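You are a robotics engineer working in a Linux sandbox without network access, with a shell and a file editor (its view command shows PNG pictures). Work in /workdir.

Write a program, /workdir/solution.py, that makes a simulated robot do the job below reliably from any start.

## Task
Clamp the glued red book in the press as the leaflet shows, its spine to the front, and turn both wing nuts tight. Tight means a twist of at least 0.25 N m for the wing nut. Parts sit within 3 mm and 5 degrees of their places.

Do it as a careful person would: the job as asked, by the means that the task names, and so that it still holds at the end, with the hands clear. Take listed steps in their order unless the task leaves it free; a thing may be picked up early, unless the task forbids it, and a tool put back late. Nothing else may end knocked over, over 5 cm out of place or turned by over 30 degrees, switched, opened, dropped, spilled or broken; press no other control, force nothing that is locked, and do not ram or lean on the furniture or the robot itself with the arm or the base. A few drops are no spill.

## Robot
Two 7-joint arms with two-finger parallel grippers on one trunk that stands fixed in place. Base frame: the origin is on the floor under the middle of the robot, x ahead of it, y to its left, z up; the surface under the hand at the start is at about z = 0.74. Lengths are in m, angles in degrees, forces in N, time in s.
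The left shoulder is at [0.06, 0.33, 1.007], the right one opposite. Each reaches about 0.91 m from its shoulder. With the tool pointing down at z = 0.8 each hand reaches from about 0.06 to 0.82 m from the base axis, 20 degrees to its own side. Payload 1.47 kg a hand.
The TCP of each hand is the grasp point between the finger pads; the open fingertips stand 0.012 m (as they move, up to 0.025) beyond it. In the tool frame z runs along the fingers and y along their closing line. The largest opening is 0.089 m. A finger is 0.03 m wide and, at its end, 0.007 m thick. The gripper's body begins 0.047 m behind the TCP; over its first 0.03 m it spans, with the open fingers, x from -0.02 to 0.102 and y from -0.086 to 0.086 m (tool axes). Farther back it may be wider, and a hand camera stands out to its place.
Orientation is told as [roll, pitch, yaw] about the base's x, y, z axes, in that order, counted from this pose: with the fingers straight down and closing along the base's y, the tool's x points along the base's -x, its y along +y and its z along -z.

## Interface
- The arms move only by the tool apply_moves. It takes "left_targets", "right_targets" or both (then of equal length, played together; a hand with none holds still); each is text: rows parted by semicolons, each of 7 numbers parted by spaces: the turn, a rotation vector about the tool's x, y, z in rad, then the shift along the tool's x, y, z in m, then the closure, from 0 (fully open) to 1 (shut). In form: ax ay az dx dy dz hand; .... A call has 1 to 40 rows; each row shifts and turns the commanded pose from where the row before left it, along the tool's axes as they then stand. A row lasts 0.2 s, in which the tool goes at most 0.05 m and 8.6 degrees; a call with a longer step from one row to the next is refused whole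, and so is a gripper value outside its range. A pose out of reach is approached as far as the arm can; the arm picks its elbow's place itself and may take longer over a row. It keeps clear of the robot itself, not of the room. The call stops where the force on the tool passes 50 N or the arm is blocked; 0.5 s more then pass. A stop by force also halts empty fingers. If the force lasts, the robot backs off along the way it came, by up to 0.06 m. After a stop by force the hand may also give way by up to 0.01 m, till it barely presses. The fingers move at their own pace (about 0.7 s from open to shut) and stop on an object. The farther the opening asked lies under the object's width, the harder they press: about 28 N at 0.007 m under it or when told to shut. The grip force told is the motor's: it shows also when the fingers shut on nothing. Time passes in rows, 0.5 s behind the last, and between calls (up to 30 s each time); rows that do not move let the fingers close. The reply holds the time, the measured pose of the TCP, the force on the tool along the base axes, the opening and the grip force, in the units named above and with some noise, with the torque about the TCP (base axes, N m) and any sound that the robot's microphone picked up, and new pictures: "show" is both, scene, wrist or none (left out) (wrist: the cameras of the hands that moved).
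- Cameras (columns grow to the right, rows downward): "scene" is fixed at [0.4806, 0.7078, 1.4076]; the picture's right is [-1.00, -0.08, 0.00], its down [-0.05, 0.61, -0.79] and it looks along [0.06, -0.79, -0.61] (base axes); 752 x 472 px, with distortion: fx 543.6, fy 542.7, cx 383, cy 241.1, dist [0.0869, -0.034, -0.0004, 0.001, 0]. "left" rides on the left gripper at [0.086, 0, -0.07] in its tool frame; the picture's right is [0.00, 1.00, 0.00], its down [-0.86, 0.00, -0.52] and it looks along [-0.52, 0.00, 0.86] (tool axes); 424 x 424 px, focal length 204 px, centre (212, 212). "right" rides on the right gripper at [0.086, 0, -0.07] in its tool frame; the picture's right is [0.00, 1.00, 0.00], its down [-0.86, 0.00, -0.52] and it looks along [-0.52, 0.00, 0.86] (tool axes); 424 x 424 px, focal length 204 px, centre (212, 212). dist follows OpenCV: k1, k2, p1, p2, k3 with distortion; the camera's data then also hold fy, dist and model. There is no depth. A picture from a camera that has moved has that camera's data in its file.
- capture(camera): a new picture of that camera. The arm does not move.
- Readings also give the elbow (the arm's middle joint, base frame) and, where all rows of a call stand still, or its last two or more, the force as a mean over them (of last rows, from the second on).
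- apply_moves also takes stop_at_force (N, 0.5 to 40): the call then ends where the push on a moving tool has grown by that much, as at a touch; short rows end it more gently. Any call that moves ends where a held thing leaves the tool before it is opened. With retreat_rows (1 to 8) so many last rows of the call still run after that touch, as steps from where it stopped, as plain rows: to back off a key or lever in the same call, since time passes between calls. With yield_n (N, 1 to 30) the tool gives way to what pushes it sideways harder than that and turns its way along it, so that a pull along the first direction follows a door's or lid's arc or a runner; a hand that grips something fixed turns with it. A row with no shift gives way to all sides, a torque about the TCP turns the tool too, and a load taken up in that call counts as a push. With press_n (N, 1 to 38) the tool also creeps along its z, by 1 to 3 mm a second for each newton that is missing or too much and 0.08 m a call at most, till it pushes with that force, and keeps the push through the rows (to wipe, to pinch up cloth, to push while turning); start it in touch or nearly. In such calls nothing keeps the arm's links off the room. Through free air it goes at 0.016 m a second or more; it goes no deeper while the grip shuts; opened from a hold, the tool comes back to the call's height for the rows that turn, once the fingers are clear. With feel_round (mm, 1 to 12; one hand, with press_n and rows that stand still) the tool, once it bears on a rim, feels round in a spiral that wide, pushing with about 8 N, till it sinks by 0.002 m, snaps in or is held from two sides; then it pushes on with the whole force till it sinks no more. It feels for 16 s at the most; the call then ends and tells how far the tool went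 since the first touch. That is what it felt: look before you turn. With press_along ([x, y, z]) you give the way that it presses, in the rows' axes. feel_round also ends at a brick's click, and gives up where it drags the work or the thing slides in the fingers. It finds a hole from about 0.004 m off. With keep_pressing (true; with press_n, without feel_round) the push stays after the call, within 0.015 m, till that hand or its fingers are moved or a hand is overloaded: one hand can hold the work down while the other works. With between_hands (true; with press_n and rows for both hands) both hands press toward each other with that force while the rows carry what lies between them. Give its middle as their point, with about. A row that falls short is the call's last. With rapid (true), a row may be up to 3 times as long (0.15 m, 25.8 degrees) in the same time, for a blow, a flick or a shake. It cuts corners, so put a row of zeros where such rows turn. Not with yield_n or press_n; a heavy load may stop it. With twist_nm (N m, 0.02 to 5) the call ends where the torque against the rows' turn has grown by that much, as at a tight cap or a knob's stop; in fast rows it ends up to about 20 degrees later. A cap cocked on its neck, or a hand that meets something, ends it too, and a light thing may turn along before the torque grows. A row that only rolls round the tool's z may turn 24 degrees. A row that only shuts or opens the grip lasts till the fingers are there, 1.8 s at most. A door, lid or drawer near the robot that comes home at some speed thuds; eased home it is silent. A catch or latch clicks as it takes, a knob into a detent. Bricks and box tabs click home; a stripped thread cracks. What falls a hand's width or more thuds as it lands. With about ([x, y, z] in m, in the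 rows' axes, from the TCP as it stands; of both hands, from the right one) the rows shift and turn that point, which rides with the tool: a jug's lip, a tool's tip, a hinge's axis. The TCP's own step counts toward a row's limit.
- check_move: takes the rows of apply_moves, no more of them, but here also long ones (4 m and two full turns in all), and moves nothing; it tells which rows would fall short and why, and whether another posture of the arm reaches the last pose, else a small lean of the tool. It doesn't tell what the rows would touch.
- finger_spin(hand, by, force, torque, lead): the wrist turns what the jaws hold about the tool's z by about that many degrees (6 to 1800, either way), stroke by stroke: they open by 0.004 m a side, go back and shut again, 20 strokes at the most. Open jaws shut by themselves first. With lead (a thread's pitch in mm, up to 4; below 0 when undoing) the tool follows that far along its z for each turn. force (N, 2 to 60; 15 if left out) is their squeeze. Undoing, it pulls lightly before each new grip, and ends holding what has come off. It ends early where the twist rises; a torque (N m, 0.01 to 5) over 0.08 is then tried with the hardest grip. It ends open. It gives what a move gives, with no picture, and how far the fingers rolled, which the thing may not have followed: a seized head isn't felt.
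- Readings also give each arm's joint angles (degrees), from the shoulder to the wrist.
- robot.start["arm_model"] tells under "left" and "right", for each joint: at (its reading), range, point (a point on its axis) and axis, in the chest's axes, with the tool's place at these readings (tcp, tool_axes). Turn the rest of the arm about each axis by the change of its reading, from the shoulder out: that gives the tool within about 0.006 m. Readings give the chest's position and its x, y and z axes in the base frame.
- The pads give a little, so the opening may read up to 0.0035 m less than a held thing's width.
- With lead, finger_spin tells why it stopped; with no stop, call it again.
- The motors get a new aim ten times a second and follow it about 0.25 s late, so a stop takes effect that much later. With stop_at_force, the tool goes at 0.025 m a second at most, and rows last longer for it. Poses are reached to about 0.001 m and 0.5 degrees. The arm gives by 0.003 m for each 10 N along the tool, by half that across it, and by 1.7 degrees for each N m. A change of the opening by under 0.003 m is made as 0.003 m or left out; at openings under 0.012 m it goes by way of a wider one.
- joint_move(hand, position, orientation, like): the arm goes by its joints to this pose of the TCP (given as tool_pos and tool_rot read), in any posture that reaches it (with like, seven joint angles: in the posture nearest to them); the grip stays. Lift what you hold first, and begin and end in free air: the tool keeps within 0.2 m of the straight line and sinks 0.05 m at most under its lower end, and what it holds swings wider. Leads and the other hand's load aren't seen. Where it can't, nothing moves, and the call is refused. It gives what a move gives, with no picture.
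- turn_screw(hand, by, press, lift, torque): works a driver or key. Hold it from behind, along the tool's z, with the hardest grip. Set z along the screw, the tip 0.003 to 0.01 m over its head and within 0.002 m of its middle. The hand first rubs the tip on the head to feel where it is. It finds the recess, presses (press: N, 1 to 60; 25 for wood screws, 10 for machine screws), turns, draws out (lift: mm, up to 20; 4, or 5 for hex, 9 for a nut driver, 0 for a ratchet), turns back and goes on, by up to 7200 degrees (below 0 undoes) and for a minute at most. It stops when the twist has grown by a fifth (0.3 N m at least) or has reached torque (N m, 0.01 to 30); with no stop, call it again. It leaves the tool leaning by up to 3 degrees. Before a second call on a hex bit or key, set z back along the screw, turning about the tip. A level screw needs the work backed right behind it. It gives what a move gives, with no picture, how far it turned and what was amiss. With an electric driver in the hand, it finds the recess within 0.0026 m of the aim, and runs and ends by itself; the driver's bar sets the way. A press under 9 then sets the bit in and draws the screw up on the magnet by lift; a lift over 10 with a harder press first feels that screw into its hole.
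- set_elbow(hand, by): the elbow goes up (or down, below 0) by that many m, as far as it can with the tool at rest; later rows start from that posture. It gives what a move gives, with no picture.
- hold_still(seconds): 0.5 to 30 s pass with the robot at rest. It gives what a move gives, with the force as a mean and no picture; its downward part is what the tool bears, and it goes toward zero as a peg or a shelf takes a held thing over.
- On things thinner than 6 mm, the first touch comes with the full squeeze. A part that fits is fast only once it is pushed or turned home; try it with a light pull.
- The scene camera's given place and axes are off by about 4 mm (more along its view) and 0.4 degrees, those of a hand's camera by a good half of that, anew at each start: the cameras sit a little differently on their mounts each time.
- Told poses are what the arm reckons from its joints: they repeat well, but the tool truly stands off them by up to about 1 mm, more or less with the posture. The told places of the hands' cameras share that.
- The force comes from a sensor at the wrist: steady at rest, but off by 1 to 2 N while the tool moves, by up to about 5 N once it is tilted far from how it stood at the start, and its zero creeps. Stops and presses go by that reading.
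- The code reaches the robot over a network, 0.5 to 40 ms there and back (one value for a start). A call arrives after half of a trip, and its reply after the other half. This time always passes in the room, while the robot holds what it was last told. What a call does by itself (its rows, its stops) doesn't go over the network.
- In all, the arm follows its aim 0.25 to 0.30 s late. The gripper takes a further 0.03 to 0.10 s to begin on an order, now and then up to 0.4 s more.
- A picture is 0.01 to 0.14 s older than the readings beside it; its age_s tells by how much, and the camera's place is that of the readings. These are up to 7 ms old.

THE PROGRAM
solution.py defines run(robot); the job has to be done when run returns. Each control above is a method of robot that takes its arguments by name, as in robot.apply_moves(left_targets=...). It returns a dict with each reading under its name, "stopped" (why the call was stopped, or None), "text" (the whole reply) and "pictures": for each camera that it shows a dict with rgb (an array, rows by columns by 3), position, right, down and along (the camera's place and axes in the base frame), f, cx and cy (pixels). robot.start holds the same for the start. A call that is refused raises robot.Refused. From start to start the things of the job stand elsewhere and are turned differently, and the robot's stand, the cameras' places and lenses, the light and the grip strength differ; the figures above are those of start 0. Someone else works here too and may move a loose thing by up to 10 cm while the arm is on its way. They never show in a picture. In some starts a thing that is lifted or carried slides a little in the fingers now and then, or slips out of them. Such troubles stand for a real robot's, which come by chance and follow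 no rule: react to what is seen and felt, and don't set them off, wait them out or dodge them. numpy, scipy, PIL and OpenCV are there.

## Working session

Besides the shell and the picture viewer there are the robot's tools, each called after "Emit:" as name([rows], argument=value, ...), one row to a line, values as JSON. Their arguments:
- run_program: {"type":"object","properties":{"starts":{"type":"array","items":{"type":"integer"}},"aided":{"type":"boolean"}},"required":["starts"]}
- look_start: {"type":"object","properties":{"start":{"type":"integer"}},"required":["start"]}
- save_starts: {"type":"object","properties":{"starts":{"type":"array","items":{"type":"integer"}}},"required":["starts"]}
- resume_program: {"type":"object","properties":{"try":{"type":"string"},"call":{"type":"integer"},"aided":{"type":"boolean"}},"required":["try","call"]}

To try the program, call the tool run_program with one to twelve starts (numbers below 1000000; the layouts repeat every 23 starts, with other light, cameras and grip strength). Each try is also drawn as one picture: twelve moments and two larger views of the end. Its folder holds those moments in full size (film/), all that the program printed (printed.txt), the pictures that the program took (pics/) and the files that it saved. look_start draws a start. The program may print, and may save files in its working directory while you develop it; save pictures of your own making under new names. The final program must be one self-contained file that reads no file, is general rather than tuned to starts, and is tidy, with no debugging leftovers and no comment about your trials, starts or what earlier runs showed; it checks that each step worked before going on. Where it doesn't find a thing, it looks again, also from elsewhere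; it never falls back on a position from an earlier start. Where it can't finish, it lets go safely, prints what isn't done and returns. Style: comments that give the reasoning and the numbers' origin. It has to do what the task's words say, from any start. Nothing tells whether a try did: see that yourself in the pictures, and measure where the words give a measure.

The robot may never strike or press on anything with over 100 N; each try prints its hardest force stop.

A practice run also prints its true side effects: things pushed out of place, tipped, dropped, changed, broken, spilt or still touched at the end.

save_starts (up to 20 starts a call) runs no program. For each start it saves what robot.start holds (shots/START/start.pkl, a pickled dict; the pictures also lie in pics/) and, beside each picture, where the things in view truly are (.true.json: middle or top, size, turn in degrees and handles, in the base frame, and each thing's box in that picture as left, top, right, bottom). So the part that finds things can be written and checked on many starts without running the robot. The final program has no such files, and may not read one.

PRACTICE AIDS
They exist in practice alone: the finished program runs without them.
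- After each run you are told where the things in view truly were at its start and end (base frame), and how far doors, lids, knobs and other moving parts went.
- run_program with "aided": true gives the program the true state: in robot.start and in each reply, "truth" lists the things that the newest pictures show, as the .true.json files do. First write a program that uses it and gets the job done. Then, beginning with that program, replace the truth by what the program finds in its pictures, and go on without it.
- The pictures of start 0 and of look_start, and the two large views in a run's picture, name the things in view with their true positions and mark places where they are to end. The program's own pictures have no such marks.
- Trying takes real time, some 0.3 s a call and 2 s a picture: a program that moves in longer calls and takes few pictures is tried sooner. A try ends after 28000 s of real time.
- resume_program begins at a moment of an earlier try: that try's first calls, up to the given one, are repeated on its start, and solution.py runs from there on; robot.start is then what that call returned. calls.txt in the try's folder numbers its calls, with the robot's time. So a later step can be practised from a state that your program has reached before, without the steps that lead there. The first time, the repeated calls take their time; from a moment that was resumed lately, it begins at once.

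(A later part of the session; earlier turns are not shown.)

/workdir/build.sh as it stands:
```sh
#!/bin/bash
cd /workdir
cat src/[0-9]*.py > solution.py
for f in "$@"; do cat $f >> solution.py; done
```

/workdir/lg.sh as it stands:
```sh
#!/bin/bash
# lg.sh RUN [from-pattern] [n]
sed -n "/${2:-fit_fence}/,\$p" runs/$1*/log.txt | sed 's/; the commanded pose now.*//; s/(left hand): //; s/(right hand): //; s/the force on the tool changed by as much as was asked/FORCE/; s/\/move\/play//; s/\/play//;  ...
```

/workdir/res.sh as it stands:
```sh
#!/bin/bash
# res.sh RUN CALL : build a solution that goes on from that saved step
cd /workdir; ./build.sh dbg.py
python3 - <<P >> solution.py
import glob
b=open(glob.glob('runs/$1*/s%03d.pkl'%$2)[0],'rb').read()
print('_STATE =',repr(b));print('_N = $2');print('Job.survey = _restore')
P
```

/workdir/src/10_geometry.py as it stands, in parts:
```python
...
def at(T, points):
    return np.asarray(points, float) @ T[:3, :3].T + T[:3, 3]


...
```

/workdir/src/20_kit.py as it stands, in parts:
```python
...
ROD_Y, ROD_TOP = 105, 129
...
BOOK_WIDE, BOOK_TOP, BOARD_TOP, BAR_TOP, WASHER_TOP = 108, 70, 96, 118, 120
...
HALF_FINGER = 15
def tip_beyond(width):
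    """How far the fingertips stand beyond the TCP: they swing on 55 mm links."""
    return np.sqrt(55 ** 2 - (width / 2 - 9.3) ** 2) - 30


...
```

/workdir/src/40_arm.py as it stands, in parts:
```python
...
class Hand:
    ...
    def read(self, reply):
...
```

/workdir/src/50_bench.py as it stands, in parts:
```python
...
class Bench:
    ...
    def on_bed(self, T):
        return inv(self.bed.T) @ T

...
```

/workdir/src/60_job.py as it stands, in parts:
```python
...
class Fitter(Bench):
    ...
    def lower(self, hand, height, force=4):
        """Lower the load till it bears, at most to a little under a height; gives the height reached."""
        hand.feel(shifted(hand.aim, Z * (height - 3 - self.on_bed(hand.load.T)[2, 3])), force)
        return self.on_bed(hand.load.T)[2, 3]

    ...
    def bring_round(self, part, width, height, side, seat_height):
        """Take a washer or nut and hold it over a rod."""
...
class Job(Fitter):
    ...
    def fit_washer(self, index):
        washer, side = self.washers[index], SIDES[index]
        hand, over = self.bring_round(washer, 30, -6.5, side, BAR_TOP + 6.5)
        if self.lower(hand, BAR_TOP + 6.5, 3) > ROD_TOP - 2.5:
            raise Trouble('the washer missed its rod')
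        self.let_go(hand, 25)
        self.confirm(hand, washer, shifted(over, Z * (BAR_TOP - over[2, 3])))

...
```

Emit:
run_program(starts=[1], aided=true)

```text
start 1: the program ran to its end; ended at 224 s after 143 calls; force stops 0; side effects: press bar is still touched; press washer is still touched; picture: runs/028_start1/film.png
truly, at the start (base frame, m): fence strip middle [0.458, 0.285, 0.765], turned -90.0 degrees; glued book middle [0.675, 0.285, 0.803], turned 0.0 degrees; pressing board middle [0.579, 0.339, 0.762], turned -107.0 degrees; cross bar middle [0.665, -0.265, 0.76], turned -90.0 degrees; washer middle [0.578, -0.205, 0.758], turned -90.0 degrees; washer middle [0.578, -0.305, 0.758], turned -90.0 degrees; wing nut middle [0.478, -0.205, 0.762], turned 116.0 degrees; wing nut middle [0.482, -0.362, 0.762], turned -107.0 degrees; press kit board middle [0.58, 0.015, 0.759], turned -90.0 degrees; book press bed middle [0.635, 0.015, 0.814], turned -90.0 degrees
truly, at the end (base frame, m): fence strip middle [0.689, 0.015, 0.799], turned -90.0 degrees; glued book middle [0.631, 0.015, 0.807], turned 148.0 degrees; pressing board middle [0.635, 0.015, 0.832], turned 90.0 degrees; cross bar middle [0.636, 0.016, 0.856], turned -90.0 degrees; washer middle [0.635, 0.12, 0.876], turned -63.0 degrees; washer middle [0.578, -0.305, 0.758], turned -90.0 degrees; wing nut middle [0.478, -0.205, 0.762], turned 116.0 degrees; wing nut middle [0.482, -0.362, 0.762], turned -107.0 degrees; book press bed middle [0.635, 0.015, 0.814], turned -90.0 degrees; press kit board middle [0.58, 0.015, 0.759], turned -90.0 degrees; book press leaflet middle [0.907, -0.182, 0.873], turned -96.0 degrees
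 1229, in run
    try: _run(_Robot(robot))
         ~~~~^^^^^^^^^^^^^^^
  File "solution.py", line 1148, in run
    job.to_do()[0][1]()
    ~~~~~~~~~~~~~~~~~^^
  File "solution.py", line 1028, in fit_washer
    raise Trouble('the washer missed its rod')
<run_path>.Trouble: the washer missed its rod
```

```bash
cd /workdir && grep -E "swing|STEP" runs/028*/log.txt | sed 's/F\[.*Tz[^ ]*//; s/  */ /g' | cut -c1-200; ./lg.sh 028 "STEP.*left washer" 22
```

```text
 1 3s survey/park/cross/swing l [-256.1 430.5 277.8] w88.7 q[ -19 -27 -2 132 0 74 -110]
 2 5s survey/look_from/travel/cross/swing r [ -89.9 -119.4 209.4] w88.7 q[ 22 5 -1 117 21 47 -113]
 6 11s survey/look_from/travel/cross/swing r [-69.8 0.3 209.5] w88.7 q[ 53 12 -18 118 -26 20 39]
 10 15s survey/look_from/travel/cross/swing r [-70.5 60.2 210.4] w88.7 q[ 52 43 -15 58 -4 83 112]
 13 18s survey/look_from/travel/cross/swing r [-150.2 -290.4 205.1] w88.7 q[ 45 -26 -36 148 -36 32 35]
 16 23s survey/look_from/travel/cross/swing r [-110.2 -380. 205.2] w88.7 q[ -10 5 -5 115 26 69 -116]
 19 27s survey/look_from/travel/park/cross/swing r [-254.7 -466.1 279.5] w88.7 q[ -18 -27 -2 133 -1 74 -110]
 20 29s survey/look_from/travel/cross/swing l [-89.8 119.6 208.6] w88.7 q[ 11 3 6 120 21 47 -116]
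 24 34s survey/look_from/travel/cross/swing l [-69.5 0.3 209.6] w88.7 q[ 32 7 1 123 -33 19 41]
 28 38s survey/look_from/travel/cross/swing l [-69.4 -60.5 209.8] w88.7 q[ 52 36 -15 70 -6 78 111]
 31 42s survey/look_from/travel/cross/swing l [-149.5 289.9 205.4] w88.7 q[ 42 -28 -39 149 -36 32 30]
 34 46s survey/look_from/travel/cross/swing l [-109.3 379.8 205.5] w88.7 q[ -12 6 -7 113 25 71 -120]
=== STEP 36 fence in its slot
 37 66s t_fence/bring_long/take/travel/cross/swing l [-177.3 275.9 200. ] w88.7 q[ 33 -12 -40 134 25 62 -109]
 46 78s ence/bring_long/present/travel/cross/swing l [ 53.3 6.1 226.4] w8.1 q[ 3 42 25 66 13 65 -75]
=== STEP 55 book on the bed
 57 93s lay_book/take/travel/cross/swing l [ 39.8 265.5 210.9] w20.1 q[ -11 30 8 80 22 72 -100]
 66 107s lay_book/present/travel/cross/swing l [-73.6 -1.9 299. ] w23.9 q[101 14 -69 141 2 -37 -68]
 79 129s lay_book/travel/cross/swing l [ 11.1 30.4 221.7] w0.0 q[ 13 29 6 84 30 62 -85]
=== STEP 84 pressing board on the book
 86 139s y_board/bring_long/take/travel/cross/swing l [-58.4 316.7 204.9] w88.7 q[ 30 7 -20 116 -33 58 101]
 95 155s oard/bring_long/present/travel/cross/swing l [ 0.9 5.3 257.2] w36.0 q[ 14 27 7 81 28 64 -80]
=== STEP 105 cross bar on the rods
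107 170s ar/bring_long/take/travel/park/cross/swing l [-254.3 433.2 280. ] w48.4 q[ -19 -27 -1 133 0 74 -110]
108 173s fit_bar/bring_long/take/travel/cross/swing r [ 29. -288. 198.6] w88.7 q[ -9 29 5 85 29 71 -105]
117 186s _bar/bring_long/present/travel/cross/swing r [ 0.7 -7.9 213.3] w38.1 q[ 16 31 8 83 28 58 -80]
=== STEP 126 left washer on its rod
128 202s washer/bring_round/take/travel/cross/swing r [ -61.5 -220.9 210.8] w50.5 q[ 31 -5 -21 142 -32 3 30]
137 216s her/bring_round/present/travel/cross/swing r [-30.9 79. 210. ] w29.1 q[ 62 25 -25 106 31 13 -23]
=== STEP 126 left washer on its rod
127 199s er/bring_round/take/travel/cross r [ 1.1 -5.5 209.6] w50.5 F[-0.3 0. 0.1] Tz-0.03 q[ 16 31 10 82 27 57 -79]
128 202s washer/bring_round/take/travel/cross/swing r [ -61.5 -220.9 210.8] w50.5 F[-0.2 0.2 0.1] Tz-0.02 q[ 31 -5 -21 142 -32 3 30]
129 204s er/bring_round/take/travel/cross r [ -61.5 -220.9 90.8] w54.2 F[-0.2 -0.4 -0.2] Tz0.04 q[ 2 16 6 124 -138 0 136]
 fit@131 round/take/stayed/follow washer share 0.94 moved [ 0.1 0.5 0. -0. -0. -0. ] onbed [ -56.2 -219.7 8. 0.1 -0.1 -80.2] est-true [-0.7 0.6 -1.2] tilt 0 yaw -90.0
132 208s fit_washer/bring_round/take r [ -60.7 -220. 29. ] w54.2 F[-0.1 -0.7 -0.1] Tz0.06 q[ -7 25 17 124 -149 9 144]
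 fit@134 round/take/stayed/follow washer share 0.94 moved [ 0.3 0. 0.1 -0. -0. 0. ] onbed [ -56.2 -219.9 8. 0.1 -0.1 -80.2] est-true [-0.6 0.3 -1.1] tilt 0 yaw -90.0
135 211s fit_washer/bring_round/take/grip r [ -61.1 -220.8 30. ] w29.1 F[-0.3 -0.4 2.1] Tz0.01 q[ -7 25 17 124 -149 9 144]
136 213s bring_round/present/travel/cross r [ -61.6 -220.8 208.5] w29.1 F[ 0.2 -0.2 0. ] Tz0.01 q[ 27 -5 -17 142 -29 3 28]
137 216s her/bring_round/present/travel/cross/swing r [-30.9 79. 210. ] w29.1 F[ 0.4 0. -0.5] Tz0.03 q[ 62 25 -25 106 31 13 -23]
138 217s bring_round/present/travel/cross r [-31.2 80. 158.9] w29.1 F[ 0.3 0.4 -0.4] Tz0.00 q[ 56 29 -17 107 36 6 -28]
 fit@140 t/watch_load/watch_press bed share 0.93 moved [ 0.4 0.2 0. 0. -0. 0. ] onbed [ 0. 0. 0. -0. -0. -0.] est-true [-0.8 0.4 -1.9] tilt 0 yaw -90.0
 fit@140 round/present/watch_load washer share 0.88 moved [-0.5 0.4 0.9 -0. -0. -0. ] onbed [-28.1 83.6 138.3 -0.1 -0.1 -52. ] est-true [-0.8 -0. -0.8] tilt 0 yaw -63.0
141 220s fit_washer/bring_round/present/settle r [-31. 79.9 158.3] w29.1 F[ 0. 0. -0.4] Tz-0.01 q[ 56 29 -16 107 36 6 -28]
142 222s fit_washer/bring_round/settle r [ -3. 101.2 154.8] w29.1 F[-0.1 0. -0.4] Tz-0.01 q[ 55 36 -17 98 35 10 -26]
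143 224s fit_washer/lower/feel r [ -3. 101.9 147.7] w29.1 F[ 0.2 -0.2 0.6] Tz0.01 q[ 54 36 -16 98 35 9 -26] stopped in row 5 FORCE
!!! TROUBLE fit_washer the washer missed its rod
Traceback (most recent call last):
 File "solution.py", line 1229, in run
 try: _run(_Robot(robot))
 ~~~~^^^^^^^^^^^^^^^
 File "solution.py", line 1148, in run
```

```bash
cd /workdir && python3 - <<'E'
p='src/60_job.py';s=open(p).read()
s=s.replace("""        hand, over = self.bring_round(washer, 30, -6.5, side, BAR_TOP + 6.5)
        if self.lower(hand, BAR_TOP + 6.5, 3) > ROD_TOP - 2.5:
""","""        hand, over = self.bring_round(washer, 30, -5.5, side, BAR_TOP + 5.5)
        self.lower(hand, BAR_TOP + 5.5, 3)
        if at(self.on_bed(hand.T), (-HALF_FINGER, 0, tip_beyond(30)))[2] > BAR_TOP + 2.5:
""")
open(p,'w').write(s)
E
./res.sh 028 126
```

```text
(no output)
```

Emit:
resume_program(try="runs/028_start1", call=124, aided=true)

```text
start 1: the program ran to its end; ended at 628 s after 280 calls; force stops 0; side effects: none; picture: runs/029_start1/film.png
truly, at the start (base frame, m): fence strip middle [0.458, 0.285, 0.765], turned -90.0 degrees; glued book middle [0.675, 0.285, 0.803], turned 0.0 degrees; pressing board middle [0.579, 0.339, 0.762], turned -107.0 degrees; cross bar middle [0.665, -0.265, 0.76], turned -90.0 degrees; washer middle [0.578, -0.205, 0.758], turned -90.0 degrees; washer middle [0.578, -0.305, 0.758], turned -90.0 degrees; wing nut middle [0.478, -0.205, 0.762], turned 116.0 degrees; wing nut middle [0.482, -0.362, 0.762], turned -107.0 degrees; press kit board middle [0.58, 0.015, 0.759], turned -90.0 degrees; book press bed middle [0.635, 0.015, 0.814], turned -90.0 degrees
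truly, at the end (base frame, m): fence strip middle [0.688, 0.015, 0.799], turned -90.0 degrees; glued book middle [0.63, 0.016, 0.807], turned -88.0 degrees; pressing board middle [0.634, 0.015, 0.832], turned 90.0 degrees; cross bar middle [0.635, 0.016, 0.856], turned -90.0 degrees; washer middle [0.634, 0.12, 0.868], turned -66.0 degrees; washer middle [0.634, -0.09, 0.868], turned -67.0 degrees; wing nut middle [0.634, -0.09, 0.882], turned 112.0 degrees; wing nut middle [0.634, 0.12, 0.882], turned -92.0 degrees; book press bed middle [0.634, 0.015, 0.814], turned -90.0 degrees; press kit board middle [0.58, 0.015, 0.759], turned -90.0 degrees; book press leaflet middle [0.907, -0.182, 0.873], turned -96.0 degrees
stroke 63.00024022355525 0.03
stroke 62.40003417765503 0.16
stroke 8.000000000000018 0.049999999999999996
stroke 1.800835883818026 0.049999999999999996
stroke 1.0046868712572437 0.07
stroke 1.001645719385575 0.08
stroke 1.002343711501677 0.04
stroke 0.7027453047501329 0.05
stroke 1.108216160394651 0.13
stroke 0.10135828773140965 0.21
stroke 0.40212264543087706 0.07
stroke 0.7030942650583523 0.19
o_do()[0][1]()
    ~~~~~~~~~~~~~~~~~^^
  File "solution.py", line 1139, in tighten
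    if self.twist_nut(nut) < 25 and n > 0:
       ~~~~~~~~~~~~~~^^^^^
  File "solution.py", line 1135, in twist_nut
    raise Trouble('a wing nut does not get tight')
<run_path>.Trouble: a wing nut does not get tight
```

```bash
cd /workdir; wc -l src/*.py; ./lg.sh 029 "STEP.*tight" 80
```

```text
  144 src/10_geometry.py
   61 src/20_kit.py
  233 src/30_vision.py
  165 src/40_arm.py
  196 src/50_bench.py
  352 src/60_job.py
 1151 total
=== STEP 327 wing nuts tight
328 515s twist_nut/watch_nut/travel/cross r [ 0. -105. 197.4] w66.3 F[ 0.7 -0.1 0.1] Tz0.01 q[ 20 31 3 78 -2 71 -12]
329 516s ten/twist_nut/watch_nut/travel/cross/swing r [ 0. -105.3 199.7] w66.3 F[ 0.7 0.2 -0.1] Tz0.00 q[22 31 1 78 -1 71 0]
330 517s twist_nut/watch_nut/travel/cross r [ -0.9 -104.9 180.1] w66.3 F[ 0.6 -0.4 0.2] Tz0.01 q[22 32 1 80 -1 68 0]
 fit@332 ut/watch_nut/watch_press bed share 0.87 moved [-0.1 -0.2 -0. -0. 0. -0. ] onbed [-0. -0. 0. 0. 0. 0.] est-true [-1.6 0. -1.8] tilt 0 yaw -90.0
 fit@332 hten/twist_nut/watch_nut wing nut share 0.93 moved [-0. 0.2 0. -0. 0. -0.4] onbed [ -0.3 -104.8 120.6 -0. 0. -18.2] est-true [-1.7 0.2 -1.1] tilt 0 yaw -109.0
 fit@332 hten/twist_nut/watch_nut wing nut share 0.70 moved [-0. 0.1 0.1 -0. 0. -7.7] onbed [ -0.3 -104.9 120.6 -0. 0. -5.5] est-true [-1.8 0.1 -1. ] tilt 0 yaw -109.0
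 fit@332 hten/twist_nut/watch_nut wing nut share 0.53 moved [ 0. 0.1 0.1 -0. 0. -0.3] onbed [ -0.3 -104.8 120.7 -0. 0. 21.9] est-true [-1.8 0.2 -1. ] tilt 0 yaw -109.0
 fit@332 hten/twist_nut/watch_nut wing nut share 0.49 moved [0. 0. 0.1 0. 0. 0.4] onbed [ -0.3 -104.9 120.6 -0. 0. 42.7] est-true [-1.7 0.1 -1. ] tilt 0 yaw -109.0
 fit@332 hten/twist_nut/watch_nut wing nut share 0.58 moved [0.1 0.1 0. 0. 0. 1.3] onbed [ -0.3 -104.8 120.6 -0. 0. 63.6] est-true [-1.7 0.2 -1. ] tilt 0 yaw -109.0
 fit@332 hten/twist_nut/watch_nut wing nut share 0.56 moved [0.1 0. 0. 0. 0. 2.2] onbed [ -0.3 -104.9 120.6 0. 0. 84.4] est-true [-1.7 0.2 -1. ] tilt 0 yaw -109.0
 fit@332 hten/twist_nut/watch_nut wing nut share 0.65 moved [ 0.1 0. -0. 0. 0. -0.6] onbed [ -0.3 -104.9 120.6 0. 0. 101.6] est-true [-1.8 0.1 -1.1] tilt 0 yaw -109.0
 fit@332 hten/twist_nut/watch_nut wing nut share 0.67 moved [ 0.1 -0. 0.1 -0. 0. 1.9] onbed [ -0.3 -104.9 120.7 0. 0. 124.1] est-true [-1.8 0.1 -0.9] tilt 0 yaw -109.0
 fit@332 hten/twist_nut/watch_nut wing nut share 0.65 moved [ 0.1 -0. 0.2 -0. -0. 9.8] onbed [ -0.4 -104.9 120.8 0. -0. 152. ] est-true [-1.8 0.1 -0.9] tilt 0 yaw -109.0
333 520s tighten/twist_nut r [ -0.4 -105.1 183.8] w66.0 F[ 0.5 -0.2 -0.1] Tz0.01 q[ 18 32 7 80 -4 69 -32]
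334 522s tighten/twist_nut r [ -0.1 -105.1 147.9] w66.0 F[0.2 0.1 0.3] Tz0.02 q[ 18 33 7 83 -4 64 -32]
335 524s tighten/twist_nut/settle r [ -0.1 -105.4 148.3] w66.3 F[ 0. -0.1 -0.3] Tz0.01 q[ 18 33 7 83 -4 64 -32]
336 526s tighten/twist_nut/settle r [ -0.6 -105.1 148.3] w66.3 F[ 0.2 -0.2 0.3] Tz0.01 q[ 18 33 7 83 -4 64 -32]
337 527s tighten/twist_nut/grip r [ -0.2 -105.7 148.4] w20.5 F[ 1.2 -1.1 0.4] Tz-0.02 q[ 18 33 7 83 -4 64 -32]
338 532s tighten/twist_nut r [ 0. -105.3 148.1] w19.5 F[ 3.5 -0.8 0.6] Tz0.05 q[27 33 -5 83 3 64 36]
340 534s tighten/twist_nut/grip r [ 0.1 -104.9 148.4] w66.3 F[ 0.1 -0.1 0.3] Tz0.01 q[26 33 -5 83 3 64 36]
341 535s tighten/twist_nut r [ -0.2 -105.1 148.5] w66.3 F[ 0.2 -0.1 0.1] Tz0.01 q[25 33 -3 83 2 64 28]
342 537s tighten/twist_nut/settle r [ -0.6 -105. 148.6] w66.3 F[ 0.1 -0.1 0. ] Tz0.01 q[25 33 -3 83 2 64 28]
343 538s tighten/twist_nut/grip r [ -0.6 -105.1 148.5] w20.5 F[ 0. -0.1 0.3] Tz0.01 q[25 33 -3 83 2 64 28]
344 544s tighten/twist_nut r [ -0.2 -104.8 148.3] w19.5 F[ 0.7 -0.4 0.6] Tz0.27 q[ 34 34 -15 83 10 64 95]
346 546s tighten/twist_nut/grip r [ -0.2 -104.8 148.2] w65.7 F[ 0.2 -0.3 0.1] Tz0.01 q[ 34 34 -15 83 10 64 96]
347 552s tighten/twist_nut r [ -0.2 -105.4 148.2] w65.7 F[ 0.5 -0.2 0.4] Tz0.01 q[ 11 34 16 83 -10 64 -83]
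348 554s tighten/twist_nut/settle r [ -0.4 -105. 147.7] w65.7 F[ 0.5 -0.2 -0.3] Tz0.01 q[ 11 34 16 83 -10 64 -83]
349 555s tighten/twist_nut/grip r [ -0.2 -105. 147.8] w20.5 F[ 1.3 0.5 -0.3] Tz-0.04 q[ 11 34 16 83 -10 64 -83]
350 558s tighten/twist_nut r [ -0.2 -104.8 147.7] w19.5 F[ 0.4 -0.2 0. ] Tz0.03 q[ 13 34 13 83 -8 64 -67] stopped in row 7 the torque grew by the amount asked; the commanded pose is now the measured one
352 560s tighten/twist_nut/grip r [ -0.2 -104.8 147.7] w65.7 F[ 0.4 0. -0.1] Tz0.01 q[ 13 34 13 83 -8 64 -67]
353 561s tighten/twist_nut r [ -0.8 -105.8 148.2] w65.7 F[ 0.6 -0.3 -0.2] Tz0.01 q[ 12 34 15 83 -9 64 -75]
354 562s tighten/twist_nut/settle r [ -0.6 -105.3 148.3] w65.7 F[0.1 0. 0. ] Tz0.01 q[ 12 34 15 83 -9 64 -75]
355 564s tighten/twist_nut/grip r [ -0.4 -105.3 148.3] w20.1 F[1.1 0.3 0.1] Tz-0.06 q[ 12 34 15 83 -9 64 -75]
356 565s tighten/twist_nut r [ -0.3 -105.1 148.2] w19.5 F[ 1.3 -0.1 -0.1] Tz0.03 q[ 13 34 13 83 -8 64 -65] stopped in row 5 the torque grew by the amount asked; the commanded pose is now the measured one
358 567s tighten/twist_nut/grip r [ -0.3 -104.9 148.2] w66.0 F[ 0.6 -0.5 -0.1] Tz0.01 q[ 13 34 13 83 -8 64 -65]
359 568s tighten/twist_nut r [ -0.6 -105. 148. ] w66.0 F[ 0. 0.2 -0.3] Tz0.01 q[ 12 34 15 83 -9 64 -74]
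360 570s tighten/twist_nut/settle r [ -0.8 -105.3 148.6] w66.0 F[0.4 0.1 0.5] Tz0.01 q[ 12 34 15 83 -9 64 -74]
361 571s tighten/twist_nut/grip r [ -0.2 -105.2 148.7] w20.1 F[3.3 1.3 0.1] Tz-0.05 q[ 12 34 15 83 -9 64 -74]
362 573s tighten/twist_nut r [ -0.3 -104.2 148.8] w19.5 F[0.8 0.1 0.2] Tz0.08 q[ 13 34 13 83 -8 64 -64] stopped in row 5 the torque grew by the amount asked; the commanded pose is now the measured one
364 575s tighten/twist_nut/grip r [ -0.2 -104.4 148.7] w66.0 F[ 0.6 -0.3 0.3] Tz0.01 q[ 13 34 13 83 -8 64 -64]
365 576s tighten/twist_nut r [ -0.8 -105.8 147.8] w66.0 F[ 0.3 -0.3 -0.1] Tz0.01 q[ 12 34 15 83 -9 64 -72]
366 577s tighten/twist_nut/settle r [ -0.4 -105.6 148.6] w66.0 F[ 0.4 -0.1 0. ] Tz0.01 q[ 12 34 15 83 -9 64 -72]
367 578s tighten/twist_nut/grip r [ 0. -105.6 148.7] w20.1 F[ 1.6 0.6 -0.1] Tz-0.07 q[ 12 34 15 83 -9 64 -73]
368 580s tighten/twist_nut r [ -0.2 -105.1 148.7] w19.5 F[0.9 0.1 0.8] Tz0.01 q[ 13 34 13 83 -8 64 -63] stopped in row 5 the torque grew by the amount asked; the commanded pose is now the measured one
370 582s tighten/twist_nut/grip r [ -0.3 -104.8 148.6] w66.3 F[ 0.3 0. -0.1] Tz0.01 q[ 13 34 13 83 -8 64 -63]
371 583s tighten/twist_nut r [ -0.2 -105.1 147.6] w66.3 F[ 0.5 -0.2 -0.5] Tz0.00 q[ 12 34 15 83 -9 64 -72]
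372 585s tighten/twist_nut/settle r [ -0.7 -105.2 148.2] w66.3 F[0.4 0. 0.3] Tz0.00 q[ 12 34 15 83 -9 64 -72]
373 586s tighten/twist_nut/grip r [ -0.2 -105.3 148.4] w20.1 F[2.6 1.1 0.1] Tz-0.06 q[ 12 34 15 83 -9 64 -72]
374 588s tighten/twist_nut r [ -0.3 -104.7 148.3] w19.5 F[ 1.6 1. -0.3] Tz0.05 q[ 13 34 13 83 -8 64 -62] stopped in row 5 the torque grew by the amount asked; the commanded pose is now the measured one
376 590s tighten/twist_nut/grip r [ -0.3 -104.9 148.2] w66.3 F[ 0.4 0.1 -0.2] Tz0.00 q[ 13 34 13 83 -8 64 -63]
377 591s tighten/twist_nut r [ -0.3 -105.2 148.4] w66.3 F[ 0.4 0.3 -0.2] Tz0.01 q[ 12 34 15 83 -9 64 -71]
378 592s tighten/twist_nut/settle r [ -0.6 -105.2 148.4] w66.3 F[-0.1 -0.3 -0.1] Tz0.00 q[ 12 34 15 83 -9 64 -71]
379 593s tighten/twist_nut/grip r [ -0.1 -105.2 148.3] w20.1 F[ 1.9 0.4 -0.1] Tz-0.06 q[ 12 34 15 83 -9 64 -71]
380 595s tighten/twist_nut r [ -0.1 -104.7 148.3] w19.5 F[ 0.5 -0.2 0.3] Tz0.07 q[ 13 34 13 83 -8 64 -62] stopped in row 5 the torque grew by the amount asked; the commanded pose is now the measured one
382 597s tighten/twist_nut/grip r [ -0.2 -104.5 148.1] w65.7 F[ 0.3 -0.2 0.1] Tz0.00 q[ 13 34 13 83 -8 64 -62]
383 598s tighten/twist_nut r [ -1. -105.8 148.3] w65.7 F[ 0. -0.1 -0.5] Tz0.00 q[ 12 34 14 83 -9 64 -70]
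384 600s tighten/twist_nut/settle r [ -0.4 -104.9 148. ] w65.7 F[0.2 0.2 0.3] Tz0.00 q[ 12 34 14 83 -9 64 -70]
385 601s tighten/twist_nut/grip r [ -0.3 -104.9 148. ] w20.1 F[ 1.4 0.8 -0.1] Tz-0.05 q[ 12 34 14 83 -9 64 -70]
386 602s tighten/twist_nut r [ -0.3 -105.1 148. ] w19.5 F[ 1. -0.3 0.1] Tz0.06 q[ 13 34 13 83 -8 64 -60] stopped in row 5 the torque grew by the amount asked; the commanded pose is now the measured one
388 605s tighten/twist_nut/grip r [ -0.4 -104.8 148. ] w65.7 F[ 0.1 -0.4 0.1] Tz0.01 q[ 13 34 13 83 -8 64 -61]
389 606s tighten/twist_nut r [ -0.2 -105. 148.2] w65.7 F[ 0.2 0.1 -0.3] Tz0.00 q[ 12 34 14 83 -9 64 -69]
390 607s tighten/twist_nut/settle r [ -0.3 -105. 148.2] w65.7 F[0.5 0.2 0. ] Tz0.01 q[ 12 34 14 83 -9 64 -69]
391 608s tighten/twist_nut/grip r [ -0.3 -104.6 148.5] w20.1 F[3.5 1.1 0. ] Tz-0.04 q[ 12 34 14 83 -9 64 -69]
392 610s tighten/twist_nut r [ -0.3 -104.6 148.5] w19.5 F[ 0.6 -0.6 0.2] Tz0.12 q[ 13 34 13 83 -8 64 -60] stopped in row 5 the torque grew by the amount asked; the commanded pose is now the measured one
394 612s tighten/twist_nut/grip r [ -0.3 -104.5 148.5] w66.0 F[ 0.6 -0.2 -0.3] Tz0.00 q[ 13 34 13 83 -8 64 -60]
395 614s tighten/twist_nut r [ -0.6 -105.3 148. ] w66.0 F[ 0.4 -0.4 0. ] Tz0.01 q[ 12 34 14 83 -9 64 -68]
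396 615s tighten/twist_nut/settle r [ -0.5 -105.1 148.4] w66.0 F[0.5 0.1 0.1] Tz0.00 q[ 12 34 14 83 -9 64 -68]
397 616s tighten/twist_nut/grip r [ -0.3 -105.2 148.5] w20.1 F[1.5 0.4 0. ] Tz-0.05 q[ 12 34 14 83 -9 64 -68]
398 618s tighten/twist_nut r [ -0.3 -105.2 148.4] w19.5 F[ 0.3 -0.2 0.2] Tz0.03 q[ 13 34 13 83 -8 64 -60] stopped in row 5 the torque grew by the amount asked; the commanded pose is now the measured one
400 620s tighten/twist_nut/grip r [ -0.4 -105. 148.4] w66.3 F[0.1 0.2 0.4] Tz0.00 q[ 13 34 13 83 -8 64 -59]
401 621s tighten/twist_nut r [ -0.3 -105.3 148.7] w66.3 F[0.3 0.3 0. ] Tz-0.01 q[ 12 34 15 83 -9 64 -68]
402 623s tighten/twist_nut/settle r [ -0.4 -105.5 148.3] w66.3 F[-0.3 0.1 0.1] Tz0.00 q[ 12 34 15 83 -9 64 -68]
403 624s tighten/twist_nut/grip r [ -0.3 -105.5 148.4] w20.1 F[0.2 0.4 0.3] Tz-0.05 q[ 12 34 15 83 -9 64 -68]
404 626s tighten/twist_nut r [ -0.3 -105. 148.3] w20.1 F[ 0.7 -0.2 -0.1] Tz0.08 q[ 13 33 13 83 -8 64 -59] stopped in row 5 the torque grew by the amount asked; the commanded pose is now the measured one
406 628s tighten/twist_nut/grip r [ -0.5 -104.5 148.3] w66.3 F[ 0.3 0. -0.3] Tz0.01 q[ 13 34 13 83 -8 64 -59]
!!! TROUBLE tighten/twist_nut a wing nut does not get tight
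Traceback (most recent call last):
 File "solution.py", line 1230, in run
 try: _run(_Robot(robot))
```

```bash
cd /workdir; cat src/10_geometry.py src/20_kit.py
```

```text
import contextlib
import functools
import itertools

import cv2
import numpy as np
from scipy.spatial.transform import Rotation

X, Y, Z = np.eye(3)


# ---------------------------------------------------------------------------- geometry

def turn(axis, degrees):
    return Rotation.from_rotvec(np.radians(degrees) * unit(axis)).as_matrix()


def unit(v):
    return v / (np.linalg.norm(v, axis=-1, keepdims=True) + 1e-12)


def pose(place=(0, 0, 0), axes=np.eye(3)):
    T = np.eye(4)
    T[:3, :3], T[:3, 3] = axes, place
    return T


def at(T, points):
    return np.asarray(points, float) @ T[:3, :3].T + T[:3, 3]


def inv(T):
    return np.linalg.inv(T)


def shifted(T, by):
    return pose(by) @ T


def turned(T, point, axis, degrees):
    return pose(point, turn(axis, degrees)) @ pose(-np.asarray(point)) @ T


def twist_of(T):
    """Shift and rotation vector of a pose, as six numbers."""
    return np.r_[T[:3, 3], Rotation.from_matrix(T[:3, :3]).as_rotvec(degrees=True)]


def pose_of(twist):
    return pose(twist[:3], Rotation.from_rotvec(twist[3:], degrees=True).as_matrix())


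def bearing(v):
    return np.degrees(np.arctan2(v[1], v[0]))


def wrap(degrees, period=360):
    return (degrees + period / 2) % period - period / 2


class Prism:
    """A convex solid: an outline swept along one axis, of one material."""

    def __init__(self, outline, span, axis=2, stuff=None):
        ring = np.array(outline, float)
        n = len(ring)
        side = unit((np.roll(ring, -1, 0) - ring)[:, ::-1] * [1, -1])
        side *= np.sign(side[0] @ (ring[0] - ring.mean(0)))
        self.corners = np.vstack([np.insert(ring, axis, w, 1) for w in sorted(span)])
        self.normals = np.vstack([np.insert(side, axis, 0, 1), -np.eye(3)[axis], np.eye(3)[axis]])
        self.offsets = (self.corners @ self.normals.T).max(0)
        self.stuff = stuff
        self.edges = [(self.corners[a], self.corners[b], self.normals[f], self.normals[g])
                      for i in range(n) for a, b, f, g in ((i, (i + 1) % n, i, n),
                                                           (n + i, n + (i + 1) % n, i, n + 1),
                                                           (i, n + i, (i - 1) % n, i))]

    def gap(self, points):
        """Distance to the solid, negative inside; it errs on the small side near corners."""
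        return (points @ self.normals.T - self.offsets).max(1)

    def hides(self, points, eye, grow):
        room = self.offsets + grow - points @ self.normals.T
        rate = (eye - points) @ self.normals.T
        t = room / np.where(abs(rate) < 1e-9, 1e-9, rate)
        return np.where(rate < 0, t, 0).max(1) < np.where(rate >= 0, t, 1).min(1)


def rectangle(xs, ys):
    return [(xs[0], ys[0]), (xs[1], ys[0]), (xs[1], ys[1]), (xs[0], ys[1])]


def circle(x, y, radius, n=24):
    a = np.arange(n) * 2 * np.pi / n
    return (x, y) + radius / np.cos(np.pi / n) ** 0.5 * np.c_[np.cos(a), np.sin(a)]


def box(xs, ys, zs, stuff=None):
    return Prism(rectangle(xs, ys), zs, 2, stuff)


class Shape:
    """Solids, and the rims of holes in their top faces, with points spaced along all edges."""

    def __init__(self, solids, rims=(), spacing=4):
        self.solids, self.rims = solids, [np.insert(np.array(r, float), 2, z, 1) for r, z in rims]
        edges = [(*e, s.stuff) for s in solids for e in s.edges]
        edges += [(a, b, Z, Z, None) for rim in self.rims for a, b in zip(rim, np.roll(rim, 1, 0))]
        rows = []
        for a, b, f, g, stuff in edges:
            n = max(1, round(np.linalg.norm(b - a) / spacing))
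            crease = f @ g < 0.7 or f is g
            rows += [(a + (b - a) * (i + 0.5) / n, unit(b - a), f, g, crease, stuff) for i in range(n)]
        (self.points, self.tangents, self.face_a, self.face_b,
         self.crease, self.stuff) = map(np.array, zip(*rows))
        self.corners = np.vstack([s.corners for s in solids])
        self.low, self.high = self.corners.min(0), self.corners.max(0)
        self.middle = (self.low + self.high) / 2
        self.radius = np.linalg.norm(self.corners - self.middle, axis=1).max()

    def touches(self, points, margin):
        points = points[((points > self.low - margin) & (points < self.high + margin)).all(1)]
        return len(points) > 0 and any(s.gap(points).min() < margin for s in self.solids)


class Thing:
    def __init__(self, name, shape, T=None):
        self.name, self.shape, self.T = name, shape, T

    @property
    def place(self):
        return self.T[:3, 3]

    def hides(self, points, eye, grow):
        back = inv(self.T)
        points, eye = at(back, points), at(back, eye)
        return np.any([s.hides(points, eye, grow) for s in self.shape.solids], axis=0)

    def touches(self, other, margin):
        """Whether the edges of either come within the margin of the other's solids."""
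        apart = np.linalg.norm(at(self.T, self.shape.middle) - at(other.T, other.shape.middle))
        return apart < self.shape.radius + other.shape.radius + margin and any(
            a.shape.touches(at(inv(a.T) @ b.T, np.vstack([b.shape.corners, b.shape.points])), margin)
            for a, b in ((self, other), (other, self)))


# ---------------------------------------------------------------------------- the kit and the hand
# Sizes were measured on the parts. The bed's frame lies on the mat midway between the rods, with x
# toward the fence and y along the rods' line. A part's frame lies under its middle, with y along it.

SIDES = (1, -1)
QUADRANTS = list(itertools.product(SIDES, SIDES))
MAT_X, MAT_Y, MAT_THICK = (-205, 95), (-420, 420), 9
BED_FRONT, BED_TOP = -45.4, 46
ROD_Y, ROD_TOP = 105, 129
SLOT_X, SLOT_FLOOR = 52.6, 34
BOOK_WIDE, BOOK_TOP, BOARD_TOP, BAR_TOP, WASHER_TOP = 108, 70, 96, 118, 120
STRIP_TOP = 8
PITCH = 1.5

# The mat with what is fixed on it: pegs for fence and book, strips for the washers, stops for the bed.
KIT = Shape([box(MAT_X, MAT_Y, (-MAT_THICK, 0), 'mat')] +
            [box((-177 + a * 5, -177 + a * 12), (270 + b * 26, 270 + b * 44), (0, 10), 'beech') for a, b in QUADRANTS] +
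            [box((40 + a * 13, 40 + a * 21), (270 + b * 41, 270 + b * 59), (0, 30), 'beech') for a, b in QUADRANTS] +
            [box((-77, -37), (y - 7.7, y + 7.7), (0, STRIP_TOP), 'beech') for y in (-220, -320)] +
            [box((a * x, a * 82.8), (b * y, b * 127.5), (0, 4.7), 'beech')
             for a, b in QUADRANTS for x, y in ((75.7, 96), (51, 120.8))], spacing=7)
SLOT = (rectangle((46.9, 58.5), (-61.7, 61.7)), BED_TOP)
BED = Shape([box((BED_FRONT, 67.8), (-125, 125), (22, BED_TOP), 'beech')] +
            [box((-75, 75), (s * 91, s * 119), (0, 22), 'beech') for s in SIDES] +
            [Prism(circle(0, s * ROD_Y, 5, 12), (BED_TOP, ROD_TOP - 0.5)) for s in SIDES], [SLOT])
STATION = Shape(KIT.solids + BED.solids, [SLOT], spacing=5)
# The table, and the space behind the mat in which the leaflet leans back.
ROOM = Shape([box((-250, 500), (-700, 700), (-60, -MAT_THICK)),
              Prism([(112, -9), (245, 270), (500, 270), (500, -9)], (-700, 700), 1)], spacing=100)

FENCE = Shape([box((-4, 4), (-60, 60), (0, 32), 'walnut')])
BOOK = Shape([box((-12, 12), (-76, 76), (0, 105.3), 'red')])      # without the spine's rounding
BOARD = Shape([box((-47, 47), (-80, 80), (0, 10), 'beech'), box((-17.75, 17.75), (-65, 65), (10, 26), 'beech')])
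BAR = Shape([box((-19, 19), (-125, 125), (0, 22), 'walnut')], [(circle(0, s * ROD_Y, 5.35), 22) for s in SIDES])
WASHER = Shape([Prism(circle(0, 0, 15, 36), (0, 2))], [(circle(0, 0, 5.2), 2)])
WING = np.array([(9, 1.2), (21, 8.7), (26, 18.7), (24.3, 23), (20, 25), (8.7, 12.7)])
NUT = Shape([Prism(circle(0, 0, 10.5), (0, 13), stuff='brass')] +
            [Prism(WING * (s, 1), (-1.7, 1.7), 0, 'brass') for s in SIDES], [(circle(0, 0, 5), 13)], spacing=2.5)

FULL_OPEN = 88.8
HALF_FINGER = 15


def tip_beyond(width):
    """How far the fingertips stand beyond the TCP: they swing on 55 mm links."""
    return np.sqrt(55 ** 2 - (width / 2 - 9.3) ** 2) - 30


@functools.cache
def hand_shape(width, with_camera=True):
    """The gripper at an opening, in its tool frame."""
    y, z = width / 2, tip_beyond(width)
    out, back = (np.interp(width, (0, 24, FULL_OPEN), v) for v in ((52, 63, 87), (-38, -45, -68)))
    finger = np.array([(y, z), (y + 7, z), (y + 13, z - 11), (y + 13, z - 45), (y, z - 45)])
    links = np.array([(y + 5, z - 45), (y + 13, z - 30), (y + 27, z - 38), (out, back), (out, back - 14), (20, -90)])
    solids = [box((-36, 36), (-51, 51), (-155, -48)), box((-57, -36), (-17, 17), (-119, -82)),
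              box((-48, 48), (-48, 48), (-290, -155))]
    solids += [Prism(side * (s, 1), (-half, half), 0) for s in SIDES for side, half in ((finger, HALF_FINGER), (links, 14))]
    return Shape(solids + [box((36, 112), (-23, 23), (-102, -62))] * with_camera, spacing=6)
```

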